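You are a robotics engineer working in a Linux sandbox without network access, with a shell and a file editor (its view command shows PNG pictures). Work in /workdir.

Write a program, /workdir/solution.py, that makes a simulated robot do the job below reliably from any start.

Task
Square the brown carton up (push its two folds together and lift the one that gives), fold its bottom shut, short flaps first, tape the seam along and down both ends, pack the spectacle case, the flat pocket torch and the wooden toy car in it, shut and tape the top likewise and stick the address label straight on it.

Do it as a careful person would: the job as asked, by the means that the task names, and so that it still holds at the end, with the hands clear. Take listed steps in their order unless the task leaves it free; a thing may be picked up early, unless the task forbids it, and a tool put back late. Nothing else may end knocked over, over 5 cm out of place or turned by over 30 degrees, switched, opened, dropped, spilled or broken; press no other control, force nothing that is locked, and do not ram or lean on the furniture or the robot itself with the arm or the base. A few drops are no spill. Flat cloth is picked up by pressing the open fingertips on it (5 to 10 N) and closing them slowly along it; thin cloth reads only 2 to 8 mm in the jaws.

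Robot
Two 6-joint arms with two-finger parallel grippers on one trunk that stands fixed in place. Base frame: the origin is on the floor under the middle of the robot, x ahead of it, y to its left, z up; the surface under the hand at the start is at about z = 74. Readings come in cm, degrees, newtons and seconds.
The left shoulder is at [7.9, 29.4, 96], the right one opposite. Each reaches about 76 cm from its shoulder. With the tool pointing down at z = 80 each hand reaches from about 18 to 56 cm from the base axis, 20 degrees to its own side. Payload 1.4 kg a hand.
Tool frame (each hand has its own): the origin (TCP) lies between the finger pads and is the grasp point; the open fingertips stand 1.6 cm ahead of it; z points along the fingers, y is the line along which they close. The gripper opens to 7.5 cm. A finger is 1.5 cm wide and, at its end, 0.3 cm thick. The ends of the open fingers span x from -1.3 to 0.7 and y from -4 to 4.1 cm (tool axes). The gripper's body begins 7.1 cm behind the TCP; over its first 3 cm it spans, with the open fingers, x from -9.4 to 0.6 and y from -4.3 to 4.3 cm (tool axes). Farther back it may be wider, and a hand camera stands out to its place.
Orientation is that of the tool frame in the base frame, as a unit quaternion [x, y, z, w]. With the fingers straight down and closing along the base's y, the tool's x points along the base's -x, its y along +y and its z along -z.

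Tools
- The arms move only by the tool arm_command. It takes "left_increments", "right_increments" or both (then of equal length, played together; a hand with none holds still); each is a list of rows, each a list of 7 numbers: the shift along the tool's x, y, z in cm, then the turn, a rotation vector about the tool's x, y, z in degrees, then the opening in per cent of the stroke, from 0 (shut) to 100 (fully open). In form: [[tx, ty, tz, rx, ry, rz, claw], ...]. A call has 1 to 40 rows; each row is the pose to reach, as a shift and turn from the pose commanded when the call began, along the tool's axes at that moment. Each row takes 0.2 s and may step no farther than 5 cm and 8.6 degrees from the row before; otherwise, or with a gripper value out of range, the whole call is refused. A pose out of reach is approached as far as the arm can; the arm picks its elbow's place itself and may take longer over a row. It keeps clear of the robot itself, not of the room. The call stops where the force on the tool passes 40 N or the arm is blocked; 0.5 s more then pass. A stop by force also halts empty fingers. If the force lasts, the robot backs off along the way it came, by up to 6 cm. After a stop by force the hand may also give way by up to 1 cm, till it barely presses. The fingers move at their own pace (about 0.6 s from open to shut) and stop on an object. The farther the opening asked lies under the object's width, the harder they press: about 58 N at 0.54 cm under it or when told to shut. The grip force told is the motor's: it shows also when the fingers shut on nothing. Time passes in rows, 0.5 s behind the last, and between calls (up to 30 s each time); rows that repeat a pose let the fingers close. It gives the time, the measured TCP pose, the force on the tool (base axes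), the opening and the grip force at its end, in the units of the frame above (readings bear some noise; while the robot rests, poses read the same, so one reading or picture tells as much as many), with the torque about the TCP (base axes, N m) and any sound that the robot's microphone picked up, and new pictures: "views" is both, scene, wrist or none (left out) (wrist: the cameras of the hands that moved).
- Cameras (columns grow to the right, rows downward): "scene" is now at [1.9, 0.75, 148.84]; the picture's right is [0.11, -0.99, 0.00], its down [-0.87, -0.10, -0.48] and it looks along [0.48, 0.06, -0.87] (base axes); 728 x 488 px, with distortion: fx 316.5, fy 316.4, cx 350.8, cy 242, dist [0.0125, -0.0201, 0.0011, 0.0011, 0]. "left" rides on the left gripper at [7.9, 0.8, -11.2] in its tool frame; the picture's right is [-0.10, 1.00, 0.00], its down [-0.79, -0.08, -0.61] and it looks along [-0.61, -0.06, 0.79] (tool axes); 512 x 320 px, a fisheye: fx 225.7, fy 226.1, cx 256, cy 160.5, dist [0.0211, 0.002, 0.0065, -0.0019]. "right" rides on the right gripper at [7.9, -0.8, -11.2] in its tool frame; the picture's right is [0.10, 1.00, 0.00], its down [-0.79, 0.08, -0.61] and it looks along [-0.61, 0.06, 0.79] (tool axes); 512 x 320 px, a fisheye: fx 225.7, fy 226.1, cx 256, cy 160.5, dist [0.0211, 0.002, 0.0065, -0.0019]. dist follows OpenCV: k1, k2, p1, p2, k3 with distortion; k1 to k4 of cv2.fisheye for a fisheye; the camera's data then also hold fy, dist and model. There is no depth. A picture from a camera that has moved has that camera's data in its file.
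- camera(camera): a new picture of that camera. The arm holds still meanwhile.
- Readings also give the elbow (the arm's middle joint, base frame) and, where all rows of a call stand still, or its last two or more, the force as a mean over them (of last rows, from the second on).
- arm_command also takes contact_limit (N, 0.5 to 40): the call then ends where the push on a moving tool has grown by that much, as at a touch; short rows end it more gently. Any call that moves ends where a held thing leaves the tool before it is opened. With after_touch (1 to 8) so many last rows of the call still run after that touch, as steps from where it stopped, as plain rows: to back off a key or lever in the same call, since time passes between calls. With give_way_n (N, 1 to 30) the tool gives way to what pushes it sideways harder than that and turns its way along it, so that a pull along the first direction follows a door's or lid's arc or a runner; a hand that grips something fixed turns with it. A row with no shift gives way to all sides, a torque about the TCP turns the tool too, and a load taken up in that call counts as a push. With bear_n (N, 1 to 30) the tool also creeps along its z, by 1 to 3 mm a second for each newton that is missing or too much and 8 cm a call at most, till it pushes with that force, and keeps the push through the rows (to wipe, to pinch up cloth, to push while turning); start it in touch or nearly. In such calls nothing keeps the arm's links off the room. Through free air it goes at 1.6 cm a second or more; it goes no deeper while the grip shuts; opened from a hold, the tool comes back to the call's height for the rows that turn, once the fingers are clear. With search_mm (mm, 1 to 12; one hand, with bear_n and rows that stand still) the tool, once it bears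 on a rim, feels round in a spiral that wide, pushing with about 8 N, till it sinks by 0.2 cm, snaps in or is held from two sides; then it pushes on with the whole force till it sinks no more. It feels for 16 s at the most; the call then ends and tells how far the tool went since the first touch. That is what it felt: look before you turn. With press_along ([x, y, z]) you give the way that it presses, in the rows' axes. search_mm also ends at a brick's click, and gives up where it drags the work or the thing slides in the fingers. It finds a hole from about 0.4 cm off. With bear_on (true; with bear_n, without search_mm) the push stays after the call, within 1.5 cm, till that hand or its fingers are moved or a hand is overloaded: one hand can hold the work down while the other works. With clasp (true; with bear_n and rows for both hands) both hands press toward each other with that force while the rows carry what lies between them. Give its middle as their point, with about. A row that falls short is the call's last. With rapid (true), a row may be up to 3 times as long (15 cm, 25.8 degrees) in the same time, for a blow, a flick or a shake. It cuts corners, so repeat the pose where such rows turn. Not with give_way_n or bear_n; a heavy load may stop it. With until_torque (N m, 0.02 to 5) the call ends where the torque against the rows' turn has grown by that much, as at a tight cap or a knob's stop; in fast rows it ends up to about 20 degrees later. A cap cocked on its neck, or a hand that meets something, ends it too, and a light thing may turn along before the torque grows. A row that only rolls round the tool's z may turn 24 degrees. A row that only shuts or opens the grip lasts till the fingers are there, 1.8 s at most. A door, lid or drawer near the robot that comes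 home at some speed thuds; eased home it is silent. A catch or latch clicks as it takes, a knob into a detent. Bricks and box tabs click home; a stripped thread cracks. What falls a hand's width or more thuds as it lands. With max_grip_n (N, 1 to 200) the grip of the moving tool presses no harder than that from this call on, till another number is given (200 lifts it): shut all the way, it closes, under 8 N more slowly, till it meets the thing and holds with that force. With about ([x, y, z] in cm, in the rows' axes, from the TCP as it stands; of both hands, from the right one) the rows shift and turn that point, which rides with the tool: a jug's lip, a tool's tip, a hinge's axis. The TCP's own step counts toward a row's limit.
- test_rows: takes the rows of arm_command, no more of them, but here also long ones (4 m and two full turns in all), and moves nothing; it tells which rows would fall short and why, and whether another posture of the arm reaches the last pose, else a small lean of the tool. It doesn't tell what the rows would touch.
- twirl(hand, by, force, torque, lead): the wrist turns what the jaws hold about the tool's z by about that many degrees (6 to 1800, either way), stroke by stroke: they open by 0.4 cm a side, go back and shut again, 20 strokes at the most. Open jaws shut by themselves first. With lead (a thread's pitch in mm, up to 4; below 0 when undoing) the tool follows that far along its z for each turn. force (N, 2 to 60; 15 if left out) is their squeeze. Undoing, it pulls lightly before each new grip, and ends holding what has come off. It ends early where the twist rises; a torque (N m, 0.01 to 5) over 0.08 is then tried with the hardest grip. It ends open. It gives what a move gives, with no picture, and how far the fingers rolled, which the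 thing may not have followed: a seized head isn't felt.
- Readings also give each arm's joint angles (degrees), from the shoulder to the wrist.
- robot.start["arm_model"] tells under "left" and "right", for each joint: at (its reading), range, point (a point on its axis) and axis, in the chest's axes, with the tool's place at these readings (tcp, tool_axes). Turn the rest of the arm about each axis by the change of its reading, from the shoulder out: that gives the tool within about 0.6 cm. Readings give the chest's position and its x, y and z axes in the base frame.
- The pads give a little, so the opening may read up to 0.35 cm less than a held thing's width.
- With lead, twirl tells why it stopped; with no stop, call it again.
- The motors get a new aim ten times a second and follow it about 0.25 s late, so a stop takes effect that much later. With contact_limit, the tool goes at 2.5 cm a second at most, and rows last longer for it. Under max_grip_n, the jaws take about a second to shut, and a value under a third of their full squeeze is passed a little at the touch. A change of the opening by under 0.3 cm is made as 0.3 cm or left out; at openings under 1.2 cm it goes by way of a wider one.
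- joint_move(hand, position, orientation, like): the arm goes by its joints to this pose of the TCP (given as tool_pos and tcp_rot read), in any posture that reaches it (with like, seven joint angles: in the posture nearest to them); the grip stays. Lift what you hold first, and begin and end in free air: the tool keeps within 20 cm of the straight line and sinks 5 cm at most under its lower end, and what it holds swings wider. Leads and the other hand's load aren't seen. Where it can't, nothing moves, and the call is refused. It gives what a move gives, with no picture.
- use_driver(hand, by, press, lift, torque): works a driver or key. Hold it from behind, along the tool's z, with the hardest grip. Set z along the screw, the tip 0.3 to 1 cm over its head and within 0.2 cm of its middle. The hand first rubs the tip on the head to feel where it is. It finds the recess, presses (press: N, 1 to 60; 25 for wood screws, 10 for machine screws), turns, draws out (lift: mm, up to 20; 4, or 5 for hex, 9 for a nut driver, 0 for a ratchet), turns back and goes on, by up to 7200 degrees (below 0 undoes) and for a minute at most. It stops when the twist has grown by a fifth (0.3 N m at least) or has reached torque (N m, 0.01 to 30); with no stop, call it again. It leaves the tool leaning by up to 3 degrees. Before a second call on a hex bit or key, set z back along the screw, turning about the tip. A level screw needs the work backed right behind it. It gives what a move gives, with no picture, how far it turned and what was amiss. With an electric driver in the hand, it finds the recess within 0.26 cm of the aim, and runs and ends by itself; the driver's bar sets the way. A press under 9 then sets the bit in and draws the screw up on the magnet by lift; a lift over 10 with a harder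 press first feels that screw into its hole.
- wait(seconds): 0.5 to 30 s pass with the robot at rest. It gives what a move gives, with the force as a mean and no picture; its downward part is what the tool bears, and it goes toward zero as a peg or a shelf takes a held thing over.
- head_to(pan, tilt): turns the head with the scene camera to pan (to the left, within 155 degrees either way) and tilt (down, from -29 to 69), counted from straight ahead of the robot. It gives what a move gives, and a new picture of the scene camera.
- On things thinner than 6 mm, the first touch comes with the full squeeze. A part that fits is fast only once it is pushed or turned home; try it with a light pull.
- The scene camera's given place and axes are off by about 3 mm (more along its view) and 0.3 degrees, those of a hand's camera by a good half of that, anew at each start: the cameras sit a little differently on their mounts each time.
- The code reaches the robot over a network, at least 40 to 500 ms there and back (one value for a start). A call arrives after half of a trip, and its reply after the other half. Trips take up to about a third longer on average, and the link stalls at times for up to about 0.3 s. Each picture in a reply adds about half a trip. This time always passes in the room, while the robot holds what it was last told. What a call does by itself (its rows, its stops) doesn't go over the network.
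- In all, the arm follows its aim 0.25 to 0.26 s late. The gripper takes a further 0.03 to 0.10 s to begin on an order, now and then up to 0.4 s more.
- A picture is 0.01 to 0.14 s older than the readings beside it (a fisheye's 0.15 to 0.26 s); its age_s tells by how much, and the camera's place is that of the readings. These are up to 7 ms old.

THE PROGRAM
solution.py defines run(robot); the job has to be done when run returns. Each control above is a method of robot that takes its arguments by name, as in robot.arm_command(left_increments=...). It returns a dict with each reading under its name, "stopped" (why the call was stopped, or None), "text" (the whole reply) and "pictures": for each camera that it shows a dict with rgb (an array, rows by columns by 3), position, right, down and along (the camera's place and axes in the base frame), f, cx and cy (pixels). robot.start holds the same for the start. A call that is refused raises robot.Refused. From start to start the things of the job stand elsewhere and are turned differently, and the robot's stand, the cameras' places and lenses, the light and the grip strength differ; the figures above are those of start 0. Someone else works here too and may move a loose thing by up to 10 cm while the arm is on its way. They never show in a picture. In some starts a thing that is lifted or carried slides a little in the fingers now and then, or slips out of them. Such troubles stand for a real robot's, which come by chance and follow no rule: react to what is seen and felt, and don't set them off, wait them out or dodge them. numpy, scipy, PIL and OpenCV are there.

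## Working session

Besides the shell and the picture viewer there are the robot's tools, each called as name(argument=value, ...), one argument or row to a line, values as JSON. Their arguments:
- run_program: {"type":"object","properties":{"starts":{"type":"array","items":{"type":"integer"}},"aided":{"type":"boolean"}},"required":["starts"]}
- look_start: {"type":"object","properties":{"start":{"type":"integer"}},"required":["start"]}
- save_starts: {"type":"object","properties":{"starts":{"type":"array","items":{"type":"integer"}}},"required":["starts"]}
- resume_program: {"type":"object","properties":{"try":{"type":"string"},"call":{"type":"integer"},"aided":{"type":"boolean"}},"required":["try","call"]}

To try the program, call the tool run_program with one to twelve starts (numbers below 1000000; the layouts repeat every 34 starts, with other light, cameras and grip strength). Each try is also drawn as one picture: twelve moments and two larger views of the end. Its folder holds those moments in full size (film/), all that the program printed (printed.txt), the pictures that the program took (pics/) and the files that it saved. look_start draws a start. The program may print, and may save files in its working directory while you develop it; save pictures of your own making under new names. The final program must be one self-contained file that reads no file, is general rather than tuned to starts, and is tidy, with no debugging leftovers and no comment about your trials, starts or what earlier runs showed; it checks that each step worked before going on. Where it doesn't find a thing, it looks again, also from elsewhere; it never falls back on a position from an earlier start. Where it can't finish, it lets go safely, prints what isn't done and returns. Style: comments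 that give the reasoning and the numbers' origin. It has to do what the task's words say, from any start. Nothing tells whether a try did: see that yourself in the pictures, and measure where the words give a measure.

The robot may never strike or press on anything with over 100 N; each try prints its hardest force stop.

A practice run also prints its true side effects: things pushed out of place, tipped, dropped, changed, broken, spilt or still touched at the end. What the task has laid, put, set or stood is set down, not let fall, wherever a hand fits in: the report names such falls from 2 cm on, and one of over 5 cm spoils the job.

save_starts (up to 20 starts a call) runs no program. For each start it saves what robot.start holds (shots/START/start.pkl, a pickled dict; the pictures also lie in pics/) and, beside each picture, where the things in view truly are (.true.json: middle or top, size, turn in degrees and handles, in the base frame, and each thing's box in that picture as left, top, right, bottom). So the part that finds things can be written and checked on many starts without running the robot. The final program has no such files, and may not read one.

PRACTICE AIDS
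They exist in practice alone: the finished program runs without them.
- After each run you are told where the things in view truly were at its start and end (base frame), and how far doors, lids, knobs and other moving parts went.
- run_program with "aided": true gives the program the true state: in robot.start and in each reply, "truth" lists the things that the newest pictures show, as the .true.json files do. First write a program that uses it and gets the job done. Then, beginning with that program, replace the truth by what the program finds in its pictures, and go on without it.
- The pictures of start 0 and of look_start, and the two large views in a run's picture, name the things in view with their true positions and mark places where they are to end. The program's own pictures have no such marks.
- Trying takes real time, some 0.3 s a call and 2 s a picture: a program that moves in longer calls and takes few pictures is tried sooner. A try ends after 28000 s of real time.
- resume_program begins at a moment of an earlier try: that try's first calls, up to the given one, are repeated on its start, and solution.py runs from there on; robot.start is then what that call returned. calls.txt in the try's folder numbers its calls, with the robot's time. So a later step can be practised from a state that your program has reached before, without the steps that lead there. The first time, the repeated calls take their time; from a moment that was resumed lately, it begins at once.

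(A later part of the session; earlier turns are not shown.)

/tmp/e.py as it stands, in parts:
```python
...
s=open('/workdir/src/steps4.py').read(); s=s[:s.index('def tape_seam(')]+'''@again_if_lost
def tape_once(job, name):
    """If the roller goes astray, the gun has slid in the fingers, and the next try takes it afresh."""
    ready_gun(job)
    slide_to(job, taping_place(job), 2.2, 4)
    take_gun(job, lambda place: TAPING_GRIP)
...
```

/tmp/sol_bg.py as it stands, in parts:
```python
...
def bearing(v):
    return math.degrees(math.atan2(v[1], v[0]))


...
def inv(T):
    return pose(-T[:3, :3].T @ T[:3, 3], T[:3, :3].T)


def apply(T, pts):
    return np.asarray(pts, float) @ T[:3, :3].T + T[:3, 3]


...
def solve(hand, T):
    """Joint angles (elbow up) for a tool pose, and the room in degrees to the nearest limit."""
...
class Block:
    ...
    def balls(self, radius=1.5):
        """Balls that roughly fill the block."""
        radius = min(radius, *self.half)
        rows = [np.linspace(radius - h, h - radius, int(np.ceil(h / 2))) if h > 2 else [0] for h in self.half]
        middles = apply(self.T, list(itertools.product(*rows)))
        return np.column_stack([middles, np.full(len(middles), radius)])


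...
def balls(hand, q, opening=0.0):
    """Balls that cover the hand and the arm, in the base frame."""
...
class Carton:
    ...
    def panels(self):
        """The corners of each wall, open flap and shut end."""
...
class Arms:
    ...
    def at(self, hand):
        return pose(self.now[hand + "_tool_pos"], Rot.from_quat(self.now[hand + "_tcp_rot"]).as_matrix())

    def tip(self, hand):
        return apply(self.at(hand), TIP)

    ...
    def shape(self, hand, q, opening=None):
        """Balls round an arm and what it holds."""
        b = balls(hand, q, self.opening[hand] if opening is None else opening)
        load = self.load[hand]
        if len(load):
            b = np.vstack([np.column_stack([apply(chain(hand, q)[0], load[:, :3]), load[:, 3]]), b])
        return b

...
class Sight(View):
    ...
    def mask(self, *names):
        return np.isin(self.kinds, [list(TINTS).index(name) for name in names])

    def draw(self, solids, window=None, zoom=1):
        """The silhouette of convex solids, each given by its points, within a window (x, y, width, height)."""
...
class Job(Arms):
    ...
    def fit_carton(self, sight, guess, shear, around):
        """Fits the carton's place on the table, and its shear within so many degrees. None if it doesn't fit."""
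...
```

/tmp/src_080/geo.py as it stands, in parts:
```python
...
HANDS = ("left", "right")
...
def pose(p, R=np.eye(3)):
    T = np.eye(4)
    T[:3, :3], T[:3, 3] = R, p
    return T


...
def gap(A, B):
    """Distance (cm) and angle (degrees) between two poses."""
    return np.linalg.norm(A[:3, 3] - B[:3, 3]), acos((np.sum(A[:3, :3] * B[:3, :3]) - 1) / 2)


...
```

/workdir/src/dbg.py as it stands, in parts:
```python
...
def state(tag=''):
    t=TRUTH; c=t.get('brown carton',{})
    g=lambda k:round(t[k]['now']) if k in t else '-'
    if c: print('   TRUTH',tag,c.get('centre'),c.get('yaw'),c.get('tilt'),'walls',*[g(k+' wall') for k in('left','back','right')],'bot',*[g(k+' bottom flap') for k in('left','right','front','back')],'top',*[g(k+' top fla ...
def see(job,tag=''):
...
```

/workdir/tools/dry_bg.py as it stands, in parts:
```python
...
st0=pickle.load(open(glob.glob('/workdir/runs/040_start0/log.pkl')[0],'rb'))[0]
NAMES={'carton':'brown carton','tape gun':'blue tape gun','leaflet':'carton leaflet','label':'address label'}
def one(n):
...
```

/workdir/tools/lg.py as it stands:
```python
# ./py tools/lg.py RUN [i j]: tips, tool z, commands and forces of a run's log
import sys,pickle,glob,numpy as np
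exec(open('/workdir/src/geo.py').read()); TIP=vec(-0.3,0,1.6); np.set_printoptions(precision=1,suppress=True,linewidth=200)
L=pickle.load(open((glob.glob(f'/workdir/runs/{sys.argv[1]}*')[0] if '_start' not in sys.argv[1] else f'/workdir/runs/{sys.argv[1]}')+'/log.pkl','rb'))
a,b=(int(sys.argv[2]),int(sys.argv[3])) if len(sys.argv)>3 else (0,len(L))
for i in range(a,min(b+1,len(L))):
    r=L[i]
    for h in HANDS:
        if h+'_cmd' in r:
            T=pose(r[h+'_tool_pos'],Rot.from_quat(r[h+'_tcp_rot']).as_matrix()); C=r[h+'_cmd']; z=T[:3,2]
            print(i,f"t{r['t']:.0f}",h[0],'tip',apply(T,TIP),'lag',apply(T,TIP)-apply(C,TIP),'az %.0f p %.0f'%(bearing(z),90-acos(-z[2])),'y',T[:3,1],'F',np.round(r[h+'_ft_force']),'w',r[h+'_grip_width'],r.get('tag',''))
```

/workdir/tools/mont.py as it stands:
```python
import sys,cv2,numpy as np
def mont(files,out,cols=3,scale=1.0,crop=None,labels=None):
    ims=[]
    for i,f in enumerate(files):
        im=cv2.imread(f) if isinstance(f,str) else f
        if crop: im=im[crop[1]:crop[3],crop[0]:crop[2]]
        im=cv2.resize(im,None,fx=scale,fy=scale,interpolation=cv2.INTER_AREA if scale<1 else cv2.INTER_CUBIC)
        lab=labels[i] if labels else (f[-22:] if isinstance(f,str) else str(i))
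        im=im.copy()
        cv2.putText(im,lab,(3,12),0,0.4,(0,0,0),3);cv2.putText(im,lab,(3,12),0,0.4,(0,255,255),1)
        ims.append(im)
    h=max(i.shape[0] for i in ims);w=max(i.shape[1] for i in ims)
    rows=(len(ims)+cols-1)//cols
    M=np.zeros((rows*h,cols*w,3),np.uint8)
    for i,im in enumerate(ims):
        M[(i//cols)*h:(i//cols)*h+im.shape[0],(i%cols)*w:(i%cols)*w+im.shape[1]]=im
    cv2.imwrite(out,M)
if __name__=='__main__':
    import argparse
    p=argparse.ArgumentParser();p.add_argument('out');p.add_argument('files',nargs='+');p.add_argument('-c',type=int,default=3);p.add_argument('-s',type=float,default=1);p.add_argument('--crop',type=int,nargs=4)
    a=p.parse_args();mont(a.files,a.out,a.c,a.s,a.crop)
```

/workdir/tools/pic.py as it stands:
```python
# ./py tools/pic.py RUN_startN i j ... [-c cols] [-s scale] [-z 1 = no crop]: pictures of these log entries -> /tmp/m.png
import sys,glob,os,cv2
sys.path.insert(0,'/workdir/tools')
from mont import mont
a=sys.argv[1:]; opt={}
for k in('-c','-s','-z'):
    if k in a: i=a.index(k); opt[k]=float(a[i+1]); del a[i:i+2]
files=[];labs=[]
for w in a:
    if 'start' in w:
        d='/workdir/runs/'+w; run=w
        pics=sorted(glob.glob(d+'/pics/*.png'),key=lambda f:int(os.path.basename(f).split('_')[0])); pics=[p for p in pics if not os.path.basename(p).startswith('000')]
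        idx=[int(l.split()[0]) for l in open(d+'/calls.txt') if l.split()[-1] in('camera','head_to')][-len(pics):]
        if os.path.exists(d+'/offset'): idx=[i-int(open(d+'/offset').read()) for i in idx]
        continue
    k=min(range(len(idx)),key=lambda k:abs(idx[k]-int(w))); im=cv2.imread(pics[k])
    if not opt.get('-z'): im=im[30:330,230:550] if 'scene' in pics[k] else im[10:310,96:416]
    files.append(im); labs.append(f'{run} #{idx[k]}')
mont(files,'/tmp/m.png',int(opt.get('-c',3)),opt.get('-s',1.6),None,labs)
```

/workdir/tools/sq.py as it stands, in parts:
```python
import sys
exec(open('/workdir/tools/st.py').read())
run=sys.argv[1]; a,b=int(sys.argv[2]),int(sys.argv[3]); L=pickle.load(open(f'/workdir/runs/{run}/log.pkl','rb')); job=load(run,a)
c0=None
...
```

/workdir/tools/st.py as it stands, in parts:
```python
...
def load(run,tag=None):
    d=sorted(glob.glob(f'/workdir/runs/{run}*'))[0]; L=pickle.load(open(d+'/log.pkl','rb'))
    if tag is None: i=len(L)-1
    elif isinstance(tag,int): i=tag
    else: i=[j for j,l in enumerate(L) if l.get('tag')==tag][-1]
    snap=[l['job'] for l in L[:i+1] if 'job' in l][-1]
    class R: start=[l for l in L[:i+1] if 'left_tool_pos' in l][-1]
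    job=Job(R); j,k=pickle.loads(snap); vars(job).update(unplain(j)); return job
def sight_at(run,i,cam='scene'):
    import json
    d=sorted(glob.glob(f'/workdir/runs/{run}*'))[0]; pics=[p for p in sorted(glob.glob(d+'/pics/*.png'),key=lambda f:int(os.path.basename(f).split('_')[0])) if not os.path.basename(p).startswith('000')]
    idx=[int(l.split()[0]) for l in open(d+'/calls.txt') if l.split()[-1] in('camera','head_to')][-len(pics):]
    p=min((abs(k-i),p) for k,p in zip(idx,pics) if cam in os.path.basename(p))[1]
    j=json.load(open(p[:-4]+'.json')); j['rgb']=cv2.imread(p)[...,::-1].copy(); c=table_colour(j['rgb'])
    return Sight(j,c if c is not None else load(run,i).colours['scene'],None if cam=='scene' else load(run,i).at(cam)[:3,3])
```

```bash
cd /workdir && cat > /tmp/a.py <<'EOF'
exec(open('/workdir/tools/st.py').read())
for run,i in (('080_start1',340),('080_start1',344),('080_start10',333),('080_start10',408),('080_start18',336),('080_start19',580),('080_start4',339),('080_start16',348),('080_start17',419)):
    L=pickle.load(open(f'/workdir/runs/{run}/log.pkl','rb')); job=load(run,i)
    K={}
    for r in L[:i+1]:
        for t in r.get('truth') or []: K[t['name'].replace('brown carton ','')]=t
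    c=job.carton; q=solve('right',job.at('right'))[0]; b=balls('right',q,5)
    loc=apply(inv(c.T),b[:,:3])
    print(run,i,'carton',c.middle,round(bearing(c.seam)),c.upper,'true',K['brown carton']['centre'],K['brown carton']['yaw'],{k[:5]:round(v['now']) for k,v in K.items() if 'top flap' in k})
    print('   q',q.round(),'tip',apply(inv(c.T),job.tip('right')),'motor',loc[-8],'wrist',loc[-7],'fore',loc[-3],'elbow',loc[-6])
EOF
./py /tmp/a.py; ./py tools/pic.py 080_start1 337 351 -c 2 -s 1
```

```text
080_start1 340 carton [ 46.4 -23.1  79.4] -56 (0, -17.1, 0, -17.1) true [53.0, -19.0, 79.2] -56.0 {'front': -15, 'left ': -1, 'back ': -16, 'right': 0}
   q [ 2. 44. -1. 49. -3. 58.] tip [ 1.8 -2.9 -2.6] motor [ 9.3  4.1 15.3] wrist [ 5.7 -1.5 23. ] fore [ 2.7 -6.1 26.1] elbow [ -6.1 -20.   35.5]
080_start1 344 carton [ 46.4 -23.1  79.4] -56 (0, -17.1, 0, -17.1) true [53.0, -19.0, 79.2] -55.0 {'front': -15, 'left ': -1, 'back ': -16, 'right': -3}
   q [ 2. 45. -1. 46. -3. 58.] tip [ 2.4 -2.  -3.3] motor [ 9.5  4.5 15. ] wrist [ 5.8 -1.4 22.4] fore [ 2.8 -6.  25.6] elbow [ -5.9 -19.8  35.2]
080_start10 333 carton [ 46.2 -23.2  79.4] -57 (0, -17.1, 0, -17.1) true [53.2, -18.7, 79.3] -58.0 {'left ': 0, 'back ': -17, 'front': -18, 'right': -1}
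   q [ 2. 43.  0. 49. -3. 59.] tip [ 1.8 -2.7 -2.4] motor [ 9.2  4.3 15.6] wrist [ 5.7 -1.5 23.2] fore [ 2.9 -6.1 26.4] elbow [ -5.7 -20.2  35.8]
080_start10 408 carton [ 46.2 -23.6  79.4] -56 (0, -17.1, 0, -17.1) true [52.9, -18.9, 79.2] -57.0 {'left ': 0, 'back ': -17, 'front': -18, 'right': -2}
   q [ 2. 44.  4. 29.  7. 59.] tip [ 1.5  3.7 -3.9] motor [ 9.2  5.1 15.3] wrist [ 4.8 -2.  21.1] fore [ 2.  -6.4 24.7] elbow [ -6.1 -19.7  35.5]
080_start18 336 carton [ 47.4 -22.4  79.4] -55 (0, -17.1, 0, -17.1) true [53.6, -18.3, 79.3] -56.0 {'left ': -1, 'back ': -17, 'right': -1, 'front': -17}
   q [ 2. 47. -6. 51. -3. 59.] tip [ 2.1 -2.7 -2.9] motor [ 9.5  4.2 15.1] wrist [ 6.  -1.4 22.7] fore [ 3.  -6.2 25.7] elbow [ -5.9 -20.3  34.5]
080_start19 580 carton [ 44.9 -24.   79.4] -53 (0, -17.1, 0, -17.1) true [52.0, -19.2, 79.2] -54.0 {'left ': 0, 'front': -10, 'back ': -19, 'right': -1}
   q [ 1. 42.  4. 47. -3. 54.] tip [ 1.8 -2.9 -2.5] motor [ 9.7  3.8 15.5] wrist [ 5.7 -1.6 23.1] fore [ 2.5 -6.  26.4] elbow [ -7.  -19.   36.3]
080_start4 339 carton [ 45.9 -23.4  79.4] -56 (0, -17.1, 0, -17.1) true [53.2, -19.2, 79.2] -58.0 {'left ': -2, 'front': -15, 'back ': -19, 'right': -3}
   q [ 2. 45.  1. 48. -2. 58.] tip [ 1.2 -3.3 -3.7] motor [ 9.1  4.  14. ] wrist [ 5.7 -1.4 21.8] fore [ 2.8 -5.9 25.2] elbow [ -5.7 -19.5  35.3]
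080_start16 348 carton [ 45.2 -23.3  79.4] -56 (0, -17.1, 0, -17.1) true [51.9, -19.0, 79.5] -56.0 {'left ': -1, 'front': -16, 'back ': -20, 'right': 0}
   q [ 2. 43.  4. 47. -3. 58.] tip [ 1.3 -3.5 -3.5] motor [ 9.1  4.  14.2] wrist [ 5.7 -1.5 22.1] fore [ 2.9 -5.9 25.5] elbow [ -5.5 -19.3  35.9]
080_start17 419 carton [ 45.7 -22.8  79.4] -59 (0, -17.1, 0, -17.1) true [53.6, -20.0, 79.2] -63.0 {'left ': 0, 'front': -11, 'back ': -18, 'right': -3}
   q [ 2. 43.  3. 48. -3. 62.] tip [ 1.5 -3.4 -3.2] motor [ 8.7  4.2 14.5] wrist [ 5.6 -1.4 22.3] fore [ 3.1 -6.1 25.7] elbow [ -4.5 -20.1  35.9]
```

View /tmp/m.png

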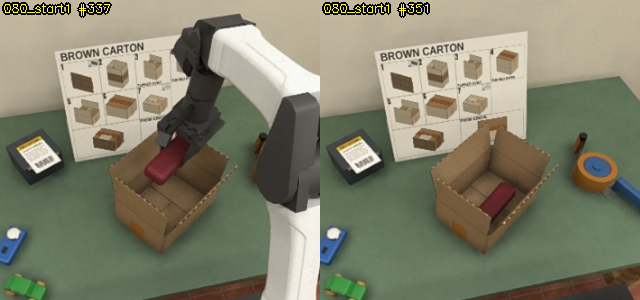

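```bash
cd /workdir && cat > /tmp/a.py <<'EOF'
exec(open('/workdir/tools/st.py').read())
TRACE=2; out=[]
for run,i in (('080_start10',642),('080_start19',686)):
    job=load(run,i); s=sight_at(run,i); print(run,job.fit_carton(s,job.carton,0,1.5),job.fit_carton(s,job.carton,0,10))
    im=s.rgb.copy() if hasattr(s,'rgb') else None
    import glob
    d=s.draw(job.carton.panels()); e=cv2.morphologyEx((d>0).astype(np.uint8),cv2.MORPH_GRADIENT,np.ones((2,2)))>0
    vis=np.zeros((*d.shape,3),np.uint8); vis[s.mask('card','tape')]=(60,120,200); vis[s.mask('table')]=(0,90,0); vis[e]=255
    out.append(vis[40:330,200:520])
cv2.imwrite('/tmp/n.png',np.hstack(out))
EOF
./py /tmp/a.py; ./py tools/pic.py 080_start10 642 -c 1 -s 1; cp /tmp/m.png /tmp/m1.png;  ./py tools/pic.py 080_start19 686 -c 1 -s 1; ./py -c "
import cv2,numpy as np
a=np.hstack([cv2.imread('/tmp/m1.png'),cv2.imread('/tmp/m.png')]); b=cv2.imread('/tmp/n.png'); w=min(a.shape[1],b.shape[1]); cv2.imwrite('/tmp/m.png',np.vstack([a[:,:w],b[:,:w]]))"; sed -n 121,128p runs/080_start19/printed.txt | cut -c1-200
```

```text
      fit 0.78 0.18 0.023
      fit 0.79 0.18 0.023
080_start10 None None
      fit 0.37 0.08 0.000
      fit 0.37 0.08 0.000
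080_start19 None None
== pack_good wooden toy car #668 t1261 cpu94
== slide_to #668 t1261 cpu94
   seen [ 44.4 -24.4  79.4] -52 90 moved [-0.1  0. ] err [-0.7  0.2  0.2] 1 true shear [89.7] tilt 90
== bend_short_flap #677 t1287 cpu95
   seen [ 43.9 -24.1  79.4] -51 89 moved [-0.7  0.4] err [-0.6 -0.   0.2] 1 true shear [89.7] tilt 90
   seen [ 43.8 -24.1  79.4] -51 89 moved [-0.1  0. ] err [-0.7 -0.   0.2] 1 true shear [89.7] tilt 90
== iron_short_flap #683 t1308 cpu95
   seen [ 43.3 -23.6  79.4] -51 90 moved [-0.6  0.5] err [-0.7  0.1  0.2] 0 true shear [89.7] tilt 90
```

View /tmp/m.png

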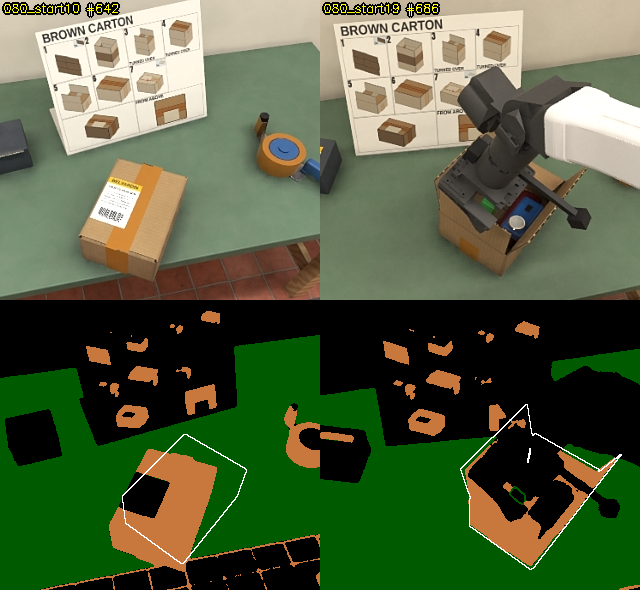

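```bash
cd /workdir && ./py tools/lg.py 080_start10 626 642 | cut -c1-150; ./py tools/lg.py 080_start16 636 654 | cut -c1-150
```

```text
626 t1261 r tip [ 50.1 -18.3  84.4] lag [-0.1 -0.   0.1] az 100 p 60 y [ 1.   0.2 -0. ] F [-3. -0.  1.] w 0.0 
627 t1262 r tip [ 50.1 -18.2  84.3] lag [-0.1  0.1  0.3] az 100 p 60 y [ 1.   0.2 -0. ] F [-0. -0.  2.] w 0.0 
628 t1263 r tip [ 50.  -18.1  84.3] lag [-0.1  0.1  0.5] az 100 p 59 y [ 1.   0.2 -0. ] F [-0. -2.  5.] w 0.0 
629 t1264 l tip [ 45.3 -12.4  86.2] lag [0.  0.  0.5] az -51 p 19 y [ 0.2 -0.3  0.9] F [-0. -0.  2.] w 1.22 
630 t1267 l tip [40.7 -7.1 90.7] lag [-0.1 -0.   0. ] az -51 p 19 y [ 0.2 -0.3  0.9] F [ 1. -0. -1.] w 1.22 
631 t1270 l tip [ 36.8 -15.1  89.5] lag [-0.  -0.1  0.2] az -51 p 35 y [ 0.8  0.6 -0. ] F [-1.  2.  1.] w 0.0 
632 t1272 l tip [ 37.1 -15.6  85.8] lag [ 0.3 -0.7  1.3] az -51 p 33 y [ 0.8  0.6 -0. ] F [-0.  0.  4.] w 0.0 
633 t1274 l tip [ 37.1 -15.5  85.3] lag [ 2.4 -3.6  4.8] az -51 p 33 y [ 0.8  0.6 -0. ] F [-1. -0. 14.] w 0.0 
634 t1275 l tip [ 36.7 -15.7  85. ] lag [ 2.9 -4.3  5.5] az -52 p 33 y [ 0.8  0.6 -0. ] F [ 0.  1. 18.] w 0.0 
635 t1276 l tip [ 36.8 -15.7  85. ] lag [ 2.9 -4.3  5.5] az -52 p 33 y [ 0.8  0.6 -0. ] F [ 0.  1. 17.] w 0.0 
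637 t1287 r tip [ 50.8 -19.   84.2] lag [-0.4  0.4  0.5] az 101 p 58 y [ 1.   0.2 -0. ] F [-4.  2.  2.] w 0.0 
638 t1288 r tip [ 51.1 -19.2  89.7] lag [-0.   0.2 -0.1] az 100 p 59 y [ 1.   0.2 -0. ] F [-2.  1. -1.] w 0.0 
639 t1290 l tip [ 36.7 -15.   89.2] lag [-0.1  0.  -0.1] az -51 p 35 y [ 0.8  0.6 -0. ] F [ 1.  0. -2.] w 0.0 
640 t1297 l tip [  9.3  54.5 102.2] lag [-0.1  0.2 -0.1] az 82 p 80 y [-1.   0.1  0. ] F [-1.  1. -1.] w 0.0 
641 t1301 r tip [  9.5 -54.4 102.2] lag [ 0.   0.  -0.2] az -80 p 80 y [1.  0.1 0. ] F [ 0. -0.  0.] w 0.0 
636 t1423 r tip [ 49.8 -17.7  84.8] lag [-0.   0.1  0.2] az 99 p 59 y [1.  0.2 0. ] F [ 2. -2.  4.] w 0.0 
637 t1424 r tip [ 49.8 -17.7  84.8] lag [-0.   0.2  0.4] az 99 p 59 y [1.  0.2 0. ] F [-1. -1.  5.] w 0.0 
638 t1426 l tip [ 44.9 -11.8  86.2] lag [ 0.1 -0.1  0.4] az -84 p 17 y [ 0.2 -0.3  0.9] F [ 1. -1.  0.] w 1.21 
639 t1428 l tip [40.5 -6.2 90.9] lag [ 0.1 -0.   0.1] az -84 p 17 y [ 0.2 -0.3  0.9] F [ 1. -1. -1.] w 1.21 
640 t1432 l tip [ 36.4 -14.3  89.6] lag [-0.  -0.1  0.3] az -52 p 34 y [0.8 0.6 0. ] F [ 0. -1. -0.] w 0.0 
641 t1434 l tip [ 36.9 -15.   86. ] lag [ 0.4 -0.8  1.4] az -52 p 33 y [ 0.8  0.6 -0. ] F [-2.  2.  5.] w 0.0 
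642 t1436 l tip [ 36.7 -15.   85.5] lag [ 2.3 -3.8  4.9] az -52 p 33 y [ 0.8  0.6 -0. ] F [ 1. -0. 14.] w 0.0 
643 t1438 l tip [ 36.7 -14.8  85.1] lag [ 2.9 -4.7  5.7] az -52 p 33 y [ 0.8  0.6 -0. ] F [ 0. -0. 16.] w 0.0 
644 t1439 l tip [ 36.8 -14.8  85.1] lag [ 3.3 -5.2  6.1] az -52 p 33 y [ 0.8  0.6 -0. ] F [-0. -0. 18.] w 0.0 
646 t1451 r tip [ 50.3 -18.3  84.8] lag [-0.4  0.7  0.5] az 101 p 58 y [ 1.   0.2 -0. ] F [-3.  1.  2.] w 0.0 
647 t1452 r tip [ 50.7 -18.8  90.2] lag [-0.   0.2 -0.2] az 100 p 59 y [ 1.   0.2 -0. ] F [ 0.  1. -2.] w 0.0 
648 t1455 l tip [ 36.4 -14.2  89.1] lag [-0.1  0.1 -0.2] az -52 p 35 y [ 0.8  0.6 -0. ] F [-0.  0. -1.] w 0.0 
649 t1461 l tip [  9.3  54.3 102.4] lag [-0.1 -0.1  0.1] az 83 p 80 y [-1.   0.1  0. ] F [ 0.  0. -2.] w 0.0 
650 t1466 r tip [  9.8 -54.4 102.2] lag [ 0.4 -0.  -0.2] az -82 p 80 y [1.  0.1 0. ] F [ 0. -1.  0.] w 0.0 
654 t1471 r tip [ 30.8 -75.8  79.6] lag [ 0.   0.1 -0.1] az 9 p 70 y [-0.2  1.   0. ] F [-1.  3.  1.] w 7.49 
```

```bash
cd /workdir && ./py - <<'EOF'
import pickle
L=pickle.load(open('runs/080_start16/log.pkl','rb'))
for i in (1,626,630,651,652,653):
    for t in L[i].get('truth') or []:
        if 'label' in t['name']: print(i,t)
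print({t['name'] for r in L for t in r.get('truth') or []})
print([(i,r['text'].split('heard:')[1].split('\n')[0]) for i,r in enumerate(L) if i>610 and 'heard:' in r['text']])
EOF
```

```text
1 {'name': 'address label', 'centre': [75.8, -6.2, 81.5], 'size': [7.6, 11.4, 0.0], 'yaw': -89.0, 'tilt': 0, 'foot_top_z': [81.4, 81.6]}
626 {'name': 'address label', 'centre': [47.4, -15.2, 85.2], 'size': [7.6, 11.4, 0.0], 'yaw': -141.0, 'tilt': 1, 'foot_top_z': [84.5, 85.9]}
626 {'name': 'label feeder', 'centre': [78.5, -6.2, 77.7], 'size': [12.0, 11.8, 7.5], 'yaw': -89.0, 'tilt': 0, 'foot_top_z': [74.0, 81.5]}
630 {'name': 'address label', 'centre': [47.4, -15.1, 85.2], 'size': [7.6, 11.4, 0.0], 'yaw': -141.0, 'tilt': 0, 'foot_top_z': [84.5, 85.9]}
630 {'name': 'label feeder', 'centre': [78.5, -6.2, 77.7], 'size': [12.0, 11.8, 7.5], 'yaw': -89.0, 'tilt': 0, 'foot_top_z': [74.0, 81.5]}
651 {'name': 'address label', 'centre': [43.3, -8.8, 84.5], 'size': [7.6, 11.4, 0.0], 'yaw': -120.0, 'tilt': 0, 'foot_top_z': [84.5, 84.6]}
652 {'name': 'address label', 'centre': [43.3, -8.8, 84.5], 'size': [7.6, 11.4, 0.0], 'yaw': -120.0, 'tilt': 0, 'foot_top_z': [84.5, 84.6]}
653 {'name': 'address label', 'centre': [43.3, -8.8, 84.5], 'size': [7.6, 11.4, 0.0], 'yaw': -120.0, 'tilt': 0, 'foot_top_z': [84.5, 84.6]}
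{'brown carton right wall', 'brown carton left bottom flap', 'brown carton left wall', 'brown carton back bottom flap', 'flat pocket torch', 'brown carton left top flap', 'brown carton', 'brown carton right bottom flap', 'brown carton back wall', 'carton leaflet', 'brown carton front bottom flap', 'wooden toy car', 'address label', 'brown carton inside', 'label feeder', 'blue tape gun', 'spectacle case', 'brown carton back top flap', 'brown carton right top flap', 'brown carton front top flap'}
[]
```

```bash
cd /workdir && ./py tools/lg.py 080_start19 44 57 | cut -c1-150; echo; ./py tools/lg.py 080_start19 78 86 | cut -c1-150; echo;  ./py tools/lg.py 080_start19 262 284 | grep " l " | cut -c1-150; grep -n "seen\|== " runs/080_start19/printed.txt | head -24 | cut -c1-140
```

```text
44 t78 l tip [35.3  1.6 75.1] lag [0.2 0.  0.1] az -2 p 46 y [-0.5  0.8 -0.5] F [-0.  1.  1.] w 0.0 
44 t78 r tip [ 54.2 -36.   75.7] lag [-0.1  0.2 -0. ] az 67 p 42 y [-0.4  0.7  0.6] F [ 3. -1. -1.] w 0.0 
45 t78 l tip [35.3  1.5 74.6] lag [0.  0.2 0. ] az -2 p 46 y [-0.5  0.8 -0.5] F [-0.  1.  0.] w 0.0 
45 t78 r tip [ 54.1 -35.8  75.4] lag [-0.1  0.2 -0. ] az 67 p 42 y [-0.4  0.7  0.6] F [ 2. -2. -1.] w 0.0 
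46 t79 l tip [35.6  1.  74.7] lag [0.2 0.  0.1] az -3 p 46 y [-0.4  0.8 -0.5] F [-0.  1.  1.] w 0.0 
46 t79 r tip [ 53.9 -35.4  75.3] lag [-0.1  0.1 -0.1] az 67 p 42 y [-0.4  0.7  0.6] F [ 3. -1. -0.] w 0.0 
47 t80 l tip [35.8  0.6 74.7] lag [0.1 0.  0.1] az -3 p 46 y [-0.4  0.8 -0.5] F [0. 0. 0.] w 0.0 
47 t80 r tip [ 53.7 -35.1  75.4] lag [-0.   0.1 -0.1] az 67 p 42 y [-0.4  0.7  0.6] F [ 3. -3. -1.] w 0.0 
48 t81 l tip [36.   0.1 74.7] lag [0.1 0.  0.1] az -3 p 46 y [-0.4  0.8 -0.5] F [-0.  1.  0.] w 0.0 
48 t81 r tip [ 53.6 -34.7  75.4] lag [ 0.   0.  -0.1] az 66 p 42 y [-0.4  0.7  0.6] F [ 3. -2. -1.] w 0.0 
49 t82 l tip [36.1 -0.1 74.6] lag [-0.   0.2  0.1] az -2 p 46 y [-0.5  0.8 -0.5] F [-2.  4.  3.] w 0.0 
49 t82 r tip [ 53.6 -34.5  75.4] lag [ 0.2 -0.2 -0.1] az 66 p 42 y [-0.4  0.7  0.6] F [ 2. -3. -1.] w 0.0 
50 t82 l tip [36.2 -0.1 74.6] lag [-0.1  0.6  0. ] az -1 p 46 y [-0.5  0.8 -0.4] F [-4.  5.  7.] w 0.0 
50 t82 r tip [ 53.6 -34.4  75.4] lag [ 0.5 -0.5 -0.2] az 65 p 42 y [-0.4  0.7  0.5] F [ 4. -5. -1.] w 0.0 
51 t84 l tip [36.2 -0.4 74.8] lag [-1.2  3.  -1.9] az -3 p 46 y [-0.4  0.8 -0.5] F [-3.  8. -1.] w 0.0 
51 t84 r tip [ 53.4 -34.4  75.5] lag [ 1.7 -1.9 -0.8] az 67 p 43 y [-0.4  0.7  0.6] F [ 0. -5.  0.] w 0.0 
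52 t86 l tip [36.2 -0.7 74.9] lag [-2.2  5.2 -3.9] az -3 p 46 y [-0.4  0.8 -0.5] F [-8. 13.  1.] w 0.0 
52 t86 r tip [ 53.2 -34.3  75.5] lag [ 2.9 -3.4 -1.6] az 67 p 43 y [-0.4  0.7  0.6] F [  5. -11.   0.] w 0.0 
53 t87 l tip [36.4 -1.  75. ] lag [-2.9  7.3 -6.1] az -4 p 46 y [-0.4  0.8 -0.5] F [-10.  18.  -0.] w 0.0 
53 t87 r tip [ 53.2 -34.1  75.4] lag [ 4.1 -4.7 -2.8] az 67 p 42 y [-0.4  0.7  0.6] F [  8. -17.   0.] w 0.0 
54 t89 l tip [36.5 -1.2 75. ] lag [-3.4  8.7 -8. ] az -4 p 45 y [-0.4  0.8 -0.5] F [-13.  25.   3.] w 0.0 
54 t89 r tip [ 53.  -34.   75.7] lag [ 4.9 -5.7 -3.7] az 67 p 42 y [-0.4  0.7  0.6] F [ 12. -22.   0.] w 0.0 
55 t90 l tip [36.3 -0.3 74.7] lag [-2.6  6.7 -4.4] az -1 p 46 y [-0.4  0.8 -0.4] F [-1. -0.  1.] w 0.0 
55 t90 r tip [ 53.9 -34.7  75.3] lag [ 4.4 -4.8 -6. ] az 65 p 44 y [-0.4  0.7  0.5] F [ 1. -0.  1.] w 0.0 
56 t91 l tip [32.9  1.7 81.7] lag [ 0.1 -0.7  0. ] az -4 p 45 y [-0.4  0.8 -0.5] F [ 0. -0. -1.] w 0.0 
56 t91 r tip [ 52.5 -37.1  82.2] lag [-0.6  0.3 -0.1] az 68 p 43 y [-0.4  0.7  0.6] F [ 3. -2. -1.] w 0.0 

78 t123 l tip [35.8  0.7 74.7] lag [ 0.2 -0.1  0.3] az -4 p 46 y [-0.4  0.8 -0.5] F [0. 1. 1.] w 0.0 
78 t123 r tip [ 53.1 -35.3  75.5] lag [-0.2 -0.3 -0.3] az 66 p 42 y [-0.4  0.7  0.6] F [ 3. -2. -2.] w 0.0 
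79 t124 l tip [36.   0.3 74.7] lag [ 0.2 -0.1  0.4] az -4 p 46 y [-0.4  0.8 -0.5] F [-0.  1.  1.] w 0.0 
79 t124 r tip [ 53.  -35.   75.6] lag [-0.1 -0.3 -0.3] az 65 p 42 y [-0.4  0.7  0.6] F [ 4. -1.  0.] w 0.0 
80 t124 l tip [36.1  0.1 74.6] lag [0.1 0.2 0.3] az -3 p 46 y [-0.4  0.8 -0.5] F [-2.  2.  4.] w 0.0 
80 t124 r tip [ 52.9 -34.8  75.4] lag [-0.  -0.5 -0.4] az 65 p 42 y [-0.4  0.7  0.6] F [ 2. -3. -1.] w 0.0 
81 t125 l tip [36.2  0.  74.6] lag [0.  0.4 0.2] az -2 p 46 y [-0.4  0.8 -0.5] F [-4.  4.  7.] w 0.0 
81 t125 r tip [ 53.  -34.7  75.5] lag [ 0.3 -0.8 -0.4] az 64 p 43 y [-0.4  0.7  0.5] F [ 4. -4. -0.] w 0.0 
82 t127 l tip [36.4 -0.4 74.8] lag [-1.1  3.1 -2. ] az -4 p 46 y [-0.4  0.8 -0.5] F [-3.  5. -1.] w 0.0 
82 t127 r tip [ 52.8 -34.8  75.6] lag [ 1.6 -2.3 -1.1] az 66 p 43 y [-0.4  0.7  0.6] F [ 0. -5. -0.] w 0.0 
83 t129 l tip [36.5 -0.8 75. ] lag [-2.1  5.5 -4.1] az -5 p 45 y [-0.4  0.8 -0.5] F [-6. 13.  0.] w 0.0 
83 t129 r tip [ 52.7 -34.7  75.5] lag [ 3.  -4.  -2.2] az 66 p 43 y [-0.4  0.7  0.6] F [  7. -13.  -0.] w 0.0 
84 t130 l tip [36.8 -1.1 75.2] lag [-2.7  7.7 -6.4] az -5 p 45 y [-0.4  0.8 -0.5] F [-8. 17. -0.] w 0.0 
84 t130 r tip [ 52.8 -34.5  75.9] lag [ 4.4 -5.4 -3.2] az 67 p 43 y [-0.4  0.7  0.6] F [  7. -17.   0.] w 0.0 
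85 t132 l tip [36.6 -0.2 74.7] lag [-3.4 10.4 -8.9] az -2 p 46 y [-0.4  0.8 -0.4] F [0. 0. 2.] w 0.0 
85 t132 r tip [ 53.3 -35.1  75.4] lag [ 5.8 -7.2 -4.7] az 65 p 44 y [-0.4  0.8  0.5] F [-0. -1.  2.] w 0.0 
86 t134 l tip [33.2  1.8 81.8] lag [ 0.1 -0.6  0. ] az -5 p 45 y [-0.4  0.8 -0.5] F [ 2. -1. -1.] w 0.0 
86 t134 r tip [ 51.9 -37.5  82.3] lag [-0.6  0.4 -0.1] az 67 p 43 y [-0.4  0.7  0.6] F [ 2. -1. -1.] w 0.0 

263 t434 l tip [31.6 -4.5 74.8] lag [-0.2 -0.1 -0. ] az 6 p 56 y [-0.6  0.7 -0.4] F [-0.  0. -2.] w 0.0 
264 t435 l tip [31.8 -5.2 75.3] lag [-0.1 -0.2  0.3] az 4 p 56 y [-0.6  0.7 -0.4] F [-2.  2.  1.] w 0.0 
265 t436 l tip [31.9 -5.3 74.7] lag [-0.1 -0.   0.1] az 5 p 56 y [-0.6  0.7 -0.4] F [-0.  1.  1.] w 0.0 
266 t437 l tip [32.1 -5.8 74.8] lag [-0.1 -0.1  0.2] az 5 p 56 y [-0.6  0.7 -0.4] F [-1.  2.  2.] w 0.0 
267 t438 l tip [32.4 -6.2 74.7] lag [-0.1 -0.2  0.2] az 4 p 56 y [-0.6  0.7 -0.4] F [-1.  1.  1.] w 0.0 
268 t439 l tip [32.6 -6.6 74.7] lag [-0.1 -0.2  0.3] az 5 p 56 y [-0.6  0.7 -0.4] F [-1.  2.  1.] w 0.0 
269 t439 l tip [32.6 -6.6 74.6] lag [-0.4  0.2  0.2] az 6 p 57 y [-0.6  0.7 -0.4] F [-2.  3.  4.] w 0.0 
270 t440 l tip [32.7 -6.6 74.6] lag [-0.5  0.6  0.2] az 8 p 57 y [-0.6  0.7 -0.4] F [-5.  5.  9.] w 0.0 
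271 t441 l tip [32.8 -6.7 74.7] lag [-0.9  1.3 -0.6] az 5 p 56 y [-0.6  0.7 -0.4] F [-2.  0.  1.] w 0.0 
272 t442 l tip [34.  -6.3 74.8] lag [-1.1  1.2 -0.6] az -1 p 57 y [-0.6  0.7 -0.4] F [-2.  1.  2.] w 0.0 
273 t444 l tip [35.4 -5.8 74.7] lag [-1.2  1.2 -0.6] az -6 p 57 y [-0.5  0.8 -0.4] F [-3.  5.  3.] w 0.0 
274 t445 l tip [37.  -5.2 74.7] lag [-1.   1.4 -0.7] az -10 p 57 y [-0.4  0.8 -0.4] F [-2.  4.  2.] w 0.0 
275 t446 l tip [38.6 -5.  74.7] lag [-0.9  1.4 -0.7] az -14 p 57 y [-0.4  0.8 -0.4] F [-2.  5.  2.] w 0.0 
276 t447 l tip [40.3 -4.9 74.7] lag [-0.7  1.4 -0.6] az -19 p 57 y [-0.3  0.9 -0.4] F [-1.  3.  0.] w 0.0 
277 t448 l tip [42.1 -5.  74.7] lag [-0.5  1.4 -0.6] az -23 p 57 y [-0.2  0.9 -0.4] F [-2.  4.  2.] w 0.0 
278 t450 l tip [43.8 -5.1 74.7] lag [-0.4  1.3 -0.5] az -28 p 57 y [-0.2  0.9 -0.4] F [-3.  6. -0.] w 0.0 
279 t451 l tip [45.6 -5.5 74.8] lag [-0.2  1.2 -0.4] az -33 p 57 y [-0.1  0.9 -0.4] F [-2.  4.  1.] w 0.0 
280 t452 l tip [47.2 -6.  74.8] lag [-0.   1.2 -0.3] az -38 p 57 y [-0.   0.9 -0.4] F [-2.  5.  1.] w 0.0 
281 t453 l tip [48.9 -6.6 74.8] lag [ 0.1  1.1 -0.1] az -42 p 57 y [ 0.1  0.9 -0.4] F [-2.  6.  2.] w 0.0 
282 t454 l tip [50.5 -7.5 74.8] lag [ 0.3  0.9 -0. ] az -48 p 57 y [ 0.2  0.9 -0.4] F [-3.  7.  3.] w 0.0 
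283 t456 l tip [52.1 -8.3 74.8] lag [0.5 0.9 0.1] az -52 p 57 y [ 0.2  0.9 -0.4] F [-3.  8.  4.] w 0.0 
284 t457 l tip [53.6 -9.5 74.8] lag [0.6 0.7 0.3] az -57 p 57 y [ 0.3  0.9 -0.4] F [-2.  5.  3.] w 0.0 
1:== survey #3 t8 cpu1
2:== moved flat pocket torch #18 t38 cpu9
3:== moved tape gun #31 t59 cpu9
6:   seen [ 44.6 -17.1  74.6] -64 1 moved [ 0.2 -0.5] err [-0.7  0.2 -0. ] 0 true shear [2.0] tilt 0
9:   seen [ 44.7 -17.1  74.6] -66 2 moved [ 0.6 -0.7] err [-0.7  0.2 -0. ] 0 true shear [2.0] tilt 0
12:   seen [ 44.8 -17.5  74.6] -66 1 moved [ 0.5 -0.9] err [-0.7  0.1 -0. ] 0 true shear [2.0] tilt 0
13:   seen [ 45.3 -18.6  74.6] -65 1 moved [ 0.9 -1.8] err [-0.7  0.2 -0. ] 0 true shear [2.0] tilt 0
16:   seen [ 45.5 -18.9  74.6] -65 2 moved [ 0.5 -0.9] err [-0.7  0.2 -0. ] 0 true shear [2.0] tilt 0
19:   seen [ 43.2 -22.6  74.6] -58 2 moved [-1.9 -4.3] err [-0.6  0.3 -0. ] 0 true shear [2.0] tilt 0
23:   seen [ 43.4 -22.8  74.6] -57 2 moved [ 0.6 -0.7] err [-0.7  0.3 -0. ] 1 true shear [2.0] tilt 0
26:   seen [ 43.5 -22.8  74.5] -57 1 moved [ 0.5 -0.5] err [-0.6  0.2 -0. ] 1 true shear [] tilt 0
27:== take_stock #239 t382 cpu45
28:== moved tape gun #251 t416 cpu58
29:== slide_carton #285 t458 cpu59
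32:   seen [ 43.7 -26.   74.5] -122 1 moved [-0.6 -0.6] err [-0.6  0.2 -0. ] 0 true shear [2.0] tilt 0
33:   seen [ 44.5 -24.5  80.3] -120 49 moved [0.4 0.8] err [-0.8  0.2 -0. ] 0 true shear [47.5] tilt 0
34:== square_up #322 t520 cpu61
35:   seen [ 44.5 -24.5  80.3] -120 48 moved [-0.  0.] err [-0.8  0.2 -0. ] 0 true shear [47.5] tilt 0
36:== stand_up #329 t540 cpu62
37:   seen [ 43.5 -19.   87. ] -58 61 moved [-1.3 -1.6] err [-0.5  0.3 -0.9] -1 true shear [61.4] tilt 91
38:   seen [ 43.6 -19.1  87. ] -58 61 moved [ 0.1 -0. ] err [-0.4  0.3 -0.9] -1 true shear [61.4] tilt 91
39:   seen [ 45.  -23.1  87. ] -57 90 moved [-1.  -0.1] err [-0.5  0.2 -0. ] 0 true shear [89.5] tilt 90
40:== set_square #343 t579 cpu64
41:== slide_to #343 t579 cpu64
```

```bash
cd /workdir && cat > tools/opens2.py <<'EOF'
# peak lag of each squeeze, and whether it was blocked / opened
import pickle,glob,sys,numpy as np
exec(open('/workdir/src/geo.py').read())
for f in sorted(sum([glob.glob(f'/workdir/runs/{p}_start*/log.pkl') for p in sys.argv[1:]],[])):
    L=pickle.load(open(f,'rb')); out=[]; cur=None
    for i,r in enumerate(L):
        if r.get('tag')=='square_up': break
        if 'left_cmd' in r and 'right_cmd' in r and r['left_tool_pos'][2]<79:
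            g=[gap(pose(r[h+'_tool_pos'],Rot.from_quat(r[h+'_tcp_rot']).as_matrix()),r[h+'_cmd']) for h in HANDS]
            P=[round(np.degrees(np.arcsin(-r[h+'_cmd'][2,2]))) for h in HANDS]
            if r['stopped']: out.append(f"{cur and cur[1]} STOP {r['stopped'][11:48]}"); cur=None; continue
            if max(g[0][0],g[1][0])>5:
                if cur is None or g[0][0]>cur[0]: cur=(g[0][0],'l%.0f/%.0f r%.0f/%.0f F%.0f'%(*g[0],*g[1],np.linalg.norm(r['left_ft_force'])))
        elif cur and r.get('left_tool_pos',[0,0,0])[2]>79: out.append(cur[1]); cur=None
    print(f.split('/')[3],' | '.join(out+([cur[1]] if cur else [])))
EOF
./py tools/opens2.py 076 077 078 079 080
```

```text
076_start0 l8/21 r8/23 F29
076_start1 l7/17 r7/19 F24 | l7/17 r7/19 F24
076_start17 l8/19 r6/19 F24
076_start20 l10/24 r8/23 F22 | l7/16 r7/19 F26
076_start22 l10/24 r9/22 F25
076_start3 l8/20 r7/20 F25
076_start7 l10/23 r8/23 F25 | l8/22 r7/21 F27
077_start0 l10/26 r8/24 F30 | l8/21 r7/23 F26
077_start1 l7/17 r7/19 F23
077_start10 l8/21 r7/21 F26 | l8/21 r7/21 F27
077_start17 l6/16 r6/18 F22
077_start20 l10/24 r8/23 F22
077_start22 l10/25 r8/22 F25
077_start3 l8/20 r7/20 F25
077_start7 l12/28 r9/28 F33 STOP row 2 (left hand): the force on the t | l12/28 r9/27 F35 STOP row 2 (left hand): the force on the t | l12/28 r9/26 F32
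078_start0 l10/25 r8/24 F31 | l8/21 r7/22 F26
078_start1 l9/22 r7/21 F26
078_start10 l7/16 r6/17 F23 | l8/21 r7/21 F27
078_start17 l6/16 r6/18 F21
078_start2 l7/17 r6/18 F20
078_start20 l10/24 r8/23 F29
078_start22 l10/24 r8/22 F23
078_start3 l8/20 r7/20 F23
078_start4 l9/23 r8/22 F28
078_start6 l8/19 r8/21 F26
078_start7 l10/23 r8/23 F25 | l8/20 r7/21 F26 | l8/20 r7/21 F25
078_start8 l6/15 r7/20 F22 | l7/17 r8/22 F25
079_start0 l8/21 r7/21 F28
079_start11 l7/17 r7/19 F25
079_start13 l8/19 r8/24 F23
079_start14 l7/16 r7/20 F23
079_start2 l8/19 r7/19 F23
079_start20 l11/26 r9/25 F28
079_start3 l9/22 r8/21 F25
079_start6 l10/24 r8/23 F25
079_start7 l7/17 r7/19 F26
079_start8 l7/17 r8/21 F23
080_start1 l8/19 r7/21 F24
080_start10 l8/19 r6/18 F23
080_start15 l7/18 r7/21 F24
080_start16 l7/18 r7/20 F23
080_start17 l7/17 r6/19 F24
080_start18 l7/17 r9/25 F22
080_start19 l12/28 r8/25 F29 STOP row 1 (left hand): the arm was blocke | l10/24 r7/21 F19 STOP row 4 (left hand): the arm was blocke | l10/24 r8/23 F23 STOP row 4 (left hand): the arm was blocke | l10/24 r8/23 F26 STOP row 4 (left hand): the arm was blocke | l10/24 r8/24 F27 STOP row 4 (left hand): the arm was blocke | l8/17 r6/17 F16 STOP row 6 (left hand): the arm was blocke | l4/0 r6/1 F5 | l7/18 r6/19 F22
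080_start4 l11/26 r8/23 F25
```

```bash
cd /workdir && cat > /tmp/a.py <<'EOF'
import pickle,glob,sys,numpy as np
exec(open('/workdir/src/geo.py').read()); np.set_printoptions(precision=0,suppress=True)
for run in '080_start19 080_start4 079_start20 077_start7 077_start0'.split():
    L=pickle.load(open(f'/workdir/runs/{run}/log.pkl','rb')); best=[]
    for i,r in enumerate(L[:235]):
        if 'left_cmd' in r and 'right_cmd' in r and r['left_tool_pos'][2]<79:
            T=pose(r['left_tool_pos'],Rot.from_quat(r['left_tcp_rot']).as_matrix()); g=gap(T,r['left_cmd'])
            if g[0]>10.2 or r['stopped']: print(run,i,'%.1f %.0f'%g,solve('left',r['left_cmd'])[0]-solve('left',T)[0],solve('left',T)[0],np.round(r['left_ft_force']),(r['stopped'] or '')[11:60])
EOF
./py /tmp/a.py; grep -n "def loaded" -B8 -A22 src/geo.py
```

```text
080_start19 54 11.8 28 [ -0.  -0.  -2. -22.  -6.  -5.] [-54.  34.  38. -14.  32. -84.] [-13.  25.   3.] 
080_start19 55 8.0 21 [ -0.   1.  -1. -18.  -5.  -5.] [-54.  34.  38. -12.  34. -83.] [-1. -0.  1.] row 1 (left hand): the arm was blocked; the comma
080_start19 85 13.5 34 [ -1.   0.  -2. -27.  -9.  -7.] [-54.  34.  38. -14.  33. -82.] [0. 0. 2.] row 4 (left hand): the arm was blocked; the comma
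080_start19 115 13.6 33 [  0.   0.  -2. -26. -10.  -7.] [-51.  35.  45. -31.  27. -74.] [0. 0. 1.] row 4 (left hand): the arm was blocked; the comma
080_start19 170 13.3 33 [ -0.   1.  -2. -26. -10.  -7.] [-52.  37.  41. -29.  28. -76.] [-0.  2.  1.] row 4 (left hand): the arm was blocked; the comma
080_start19 200 13.2 33 [  0.   1.  -2. -28. -10.  -7.] [-53.  37.  39. -27.  27. -76.] [-2.  4.  4.] row 4 (left hand): the arm was blocked; the comma
080_start19 229 11.8 27 [ -0.  -0.  -1. -24.  -1.  -6.] [-51.  37.  28.  -4.   6. -89.] [1. 0. 1.] row 6 (left hand): the arm was blocked; the comma
080_start4 39 10.9 26 [ -1.  -0.  -1. -19. -12.  -6.] [-56.  42.  20. -13.  19. -63.] [-2. 25.  0.] 
079_start20 38 11.4 26 [ -1.  -0.  -1. -21.  -9.  -6.] [-41.  39.  22.  -5.  15. -74.] [-14.  25.   1.] 
077_start7 144 12.0 28 [ -1.  -0.  -2. -21. -12.  -6.] [-41.  33.  45. -36.  18. -66.] [-16.  28.   8.] 
077_start7 145 8.2 21 [ -1.   1.  -0. -17. -10.  -5.] [-41.  34.  45. -34.  19. -65.] [-1.  1.  1.] row 2 (left hand): the force on the tool passed i
077_start7 175 11.6 28 [ -0.   1.  -2. -21. -13.  -6.] [-41.  33.  46. -37.  17. -65.] [-15.  31.   7.] 
077_start7 176 7.8 21 [ -0.   2.  -1. -17. -11.  -5.] [-41.  34.  45. -35.  19. -64.] [ 1. -0.  0.] row 2 (left hand): the force on the tool passed i
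077_start7 206 11.7 28 [ -2.  -1.  -1. -20. -13.  -7.] [-38.  34.  43. -36.  14. -61.] [-12.  28.   7.] 
077_start0 106 10.3 26 [ -1.   0.  -2. -16. -17.  -7.] [-40.  32.  45. -31.   5. -48.] [-1. 30.  3.] 
223-    points = [BASE[hand], *pts, pts[3]]
224-    return np.array([[*cross(a, T[:3, 3] - p), *a] for a, p in zip(axes, points)]).T
225-
226-
227-# Stiffness of the joints (N m / rad), fitted to the lag and the force read while pressing.
228-STIFFNESS = vec(300, 280, 200, 15, 14, 10.3)
229-
230-
231:def loaded(hand, T, *pushes):
232-    """The command under which the soft arm stands at T while it exerts each (force, point)."""
233-    q = solve(hand, T)[0]
234-    J = jacobian(hand, q)
235-    torque = sum(J[:3].T @ force + J[3:].T @ cross(at - T[:3, 3], force) for force, at in pushes) / 100
236-    return chain(hand, q + np.degrees(torque / STIFFNESS))[0]
```

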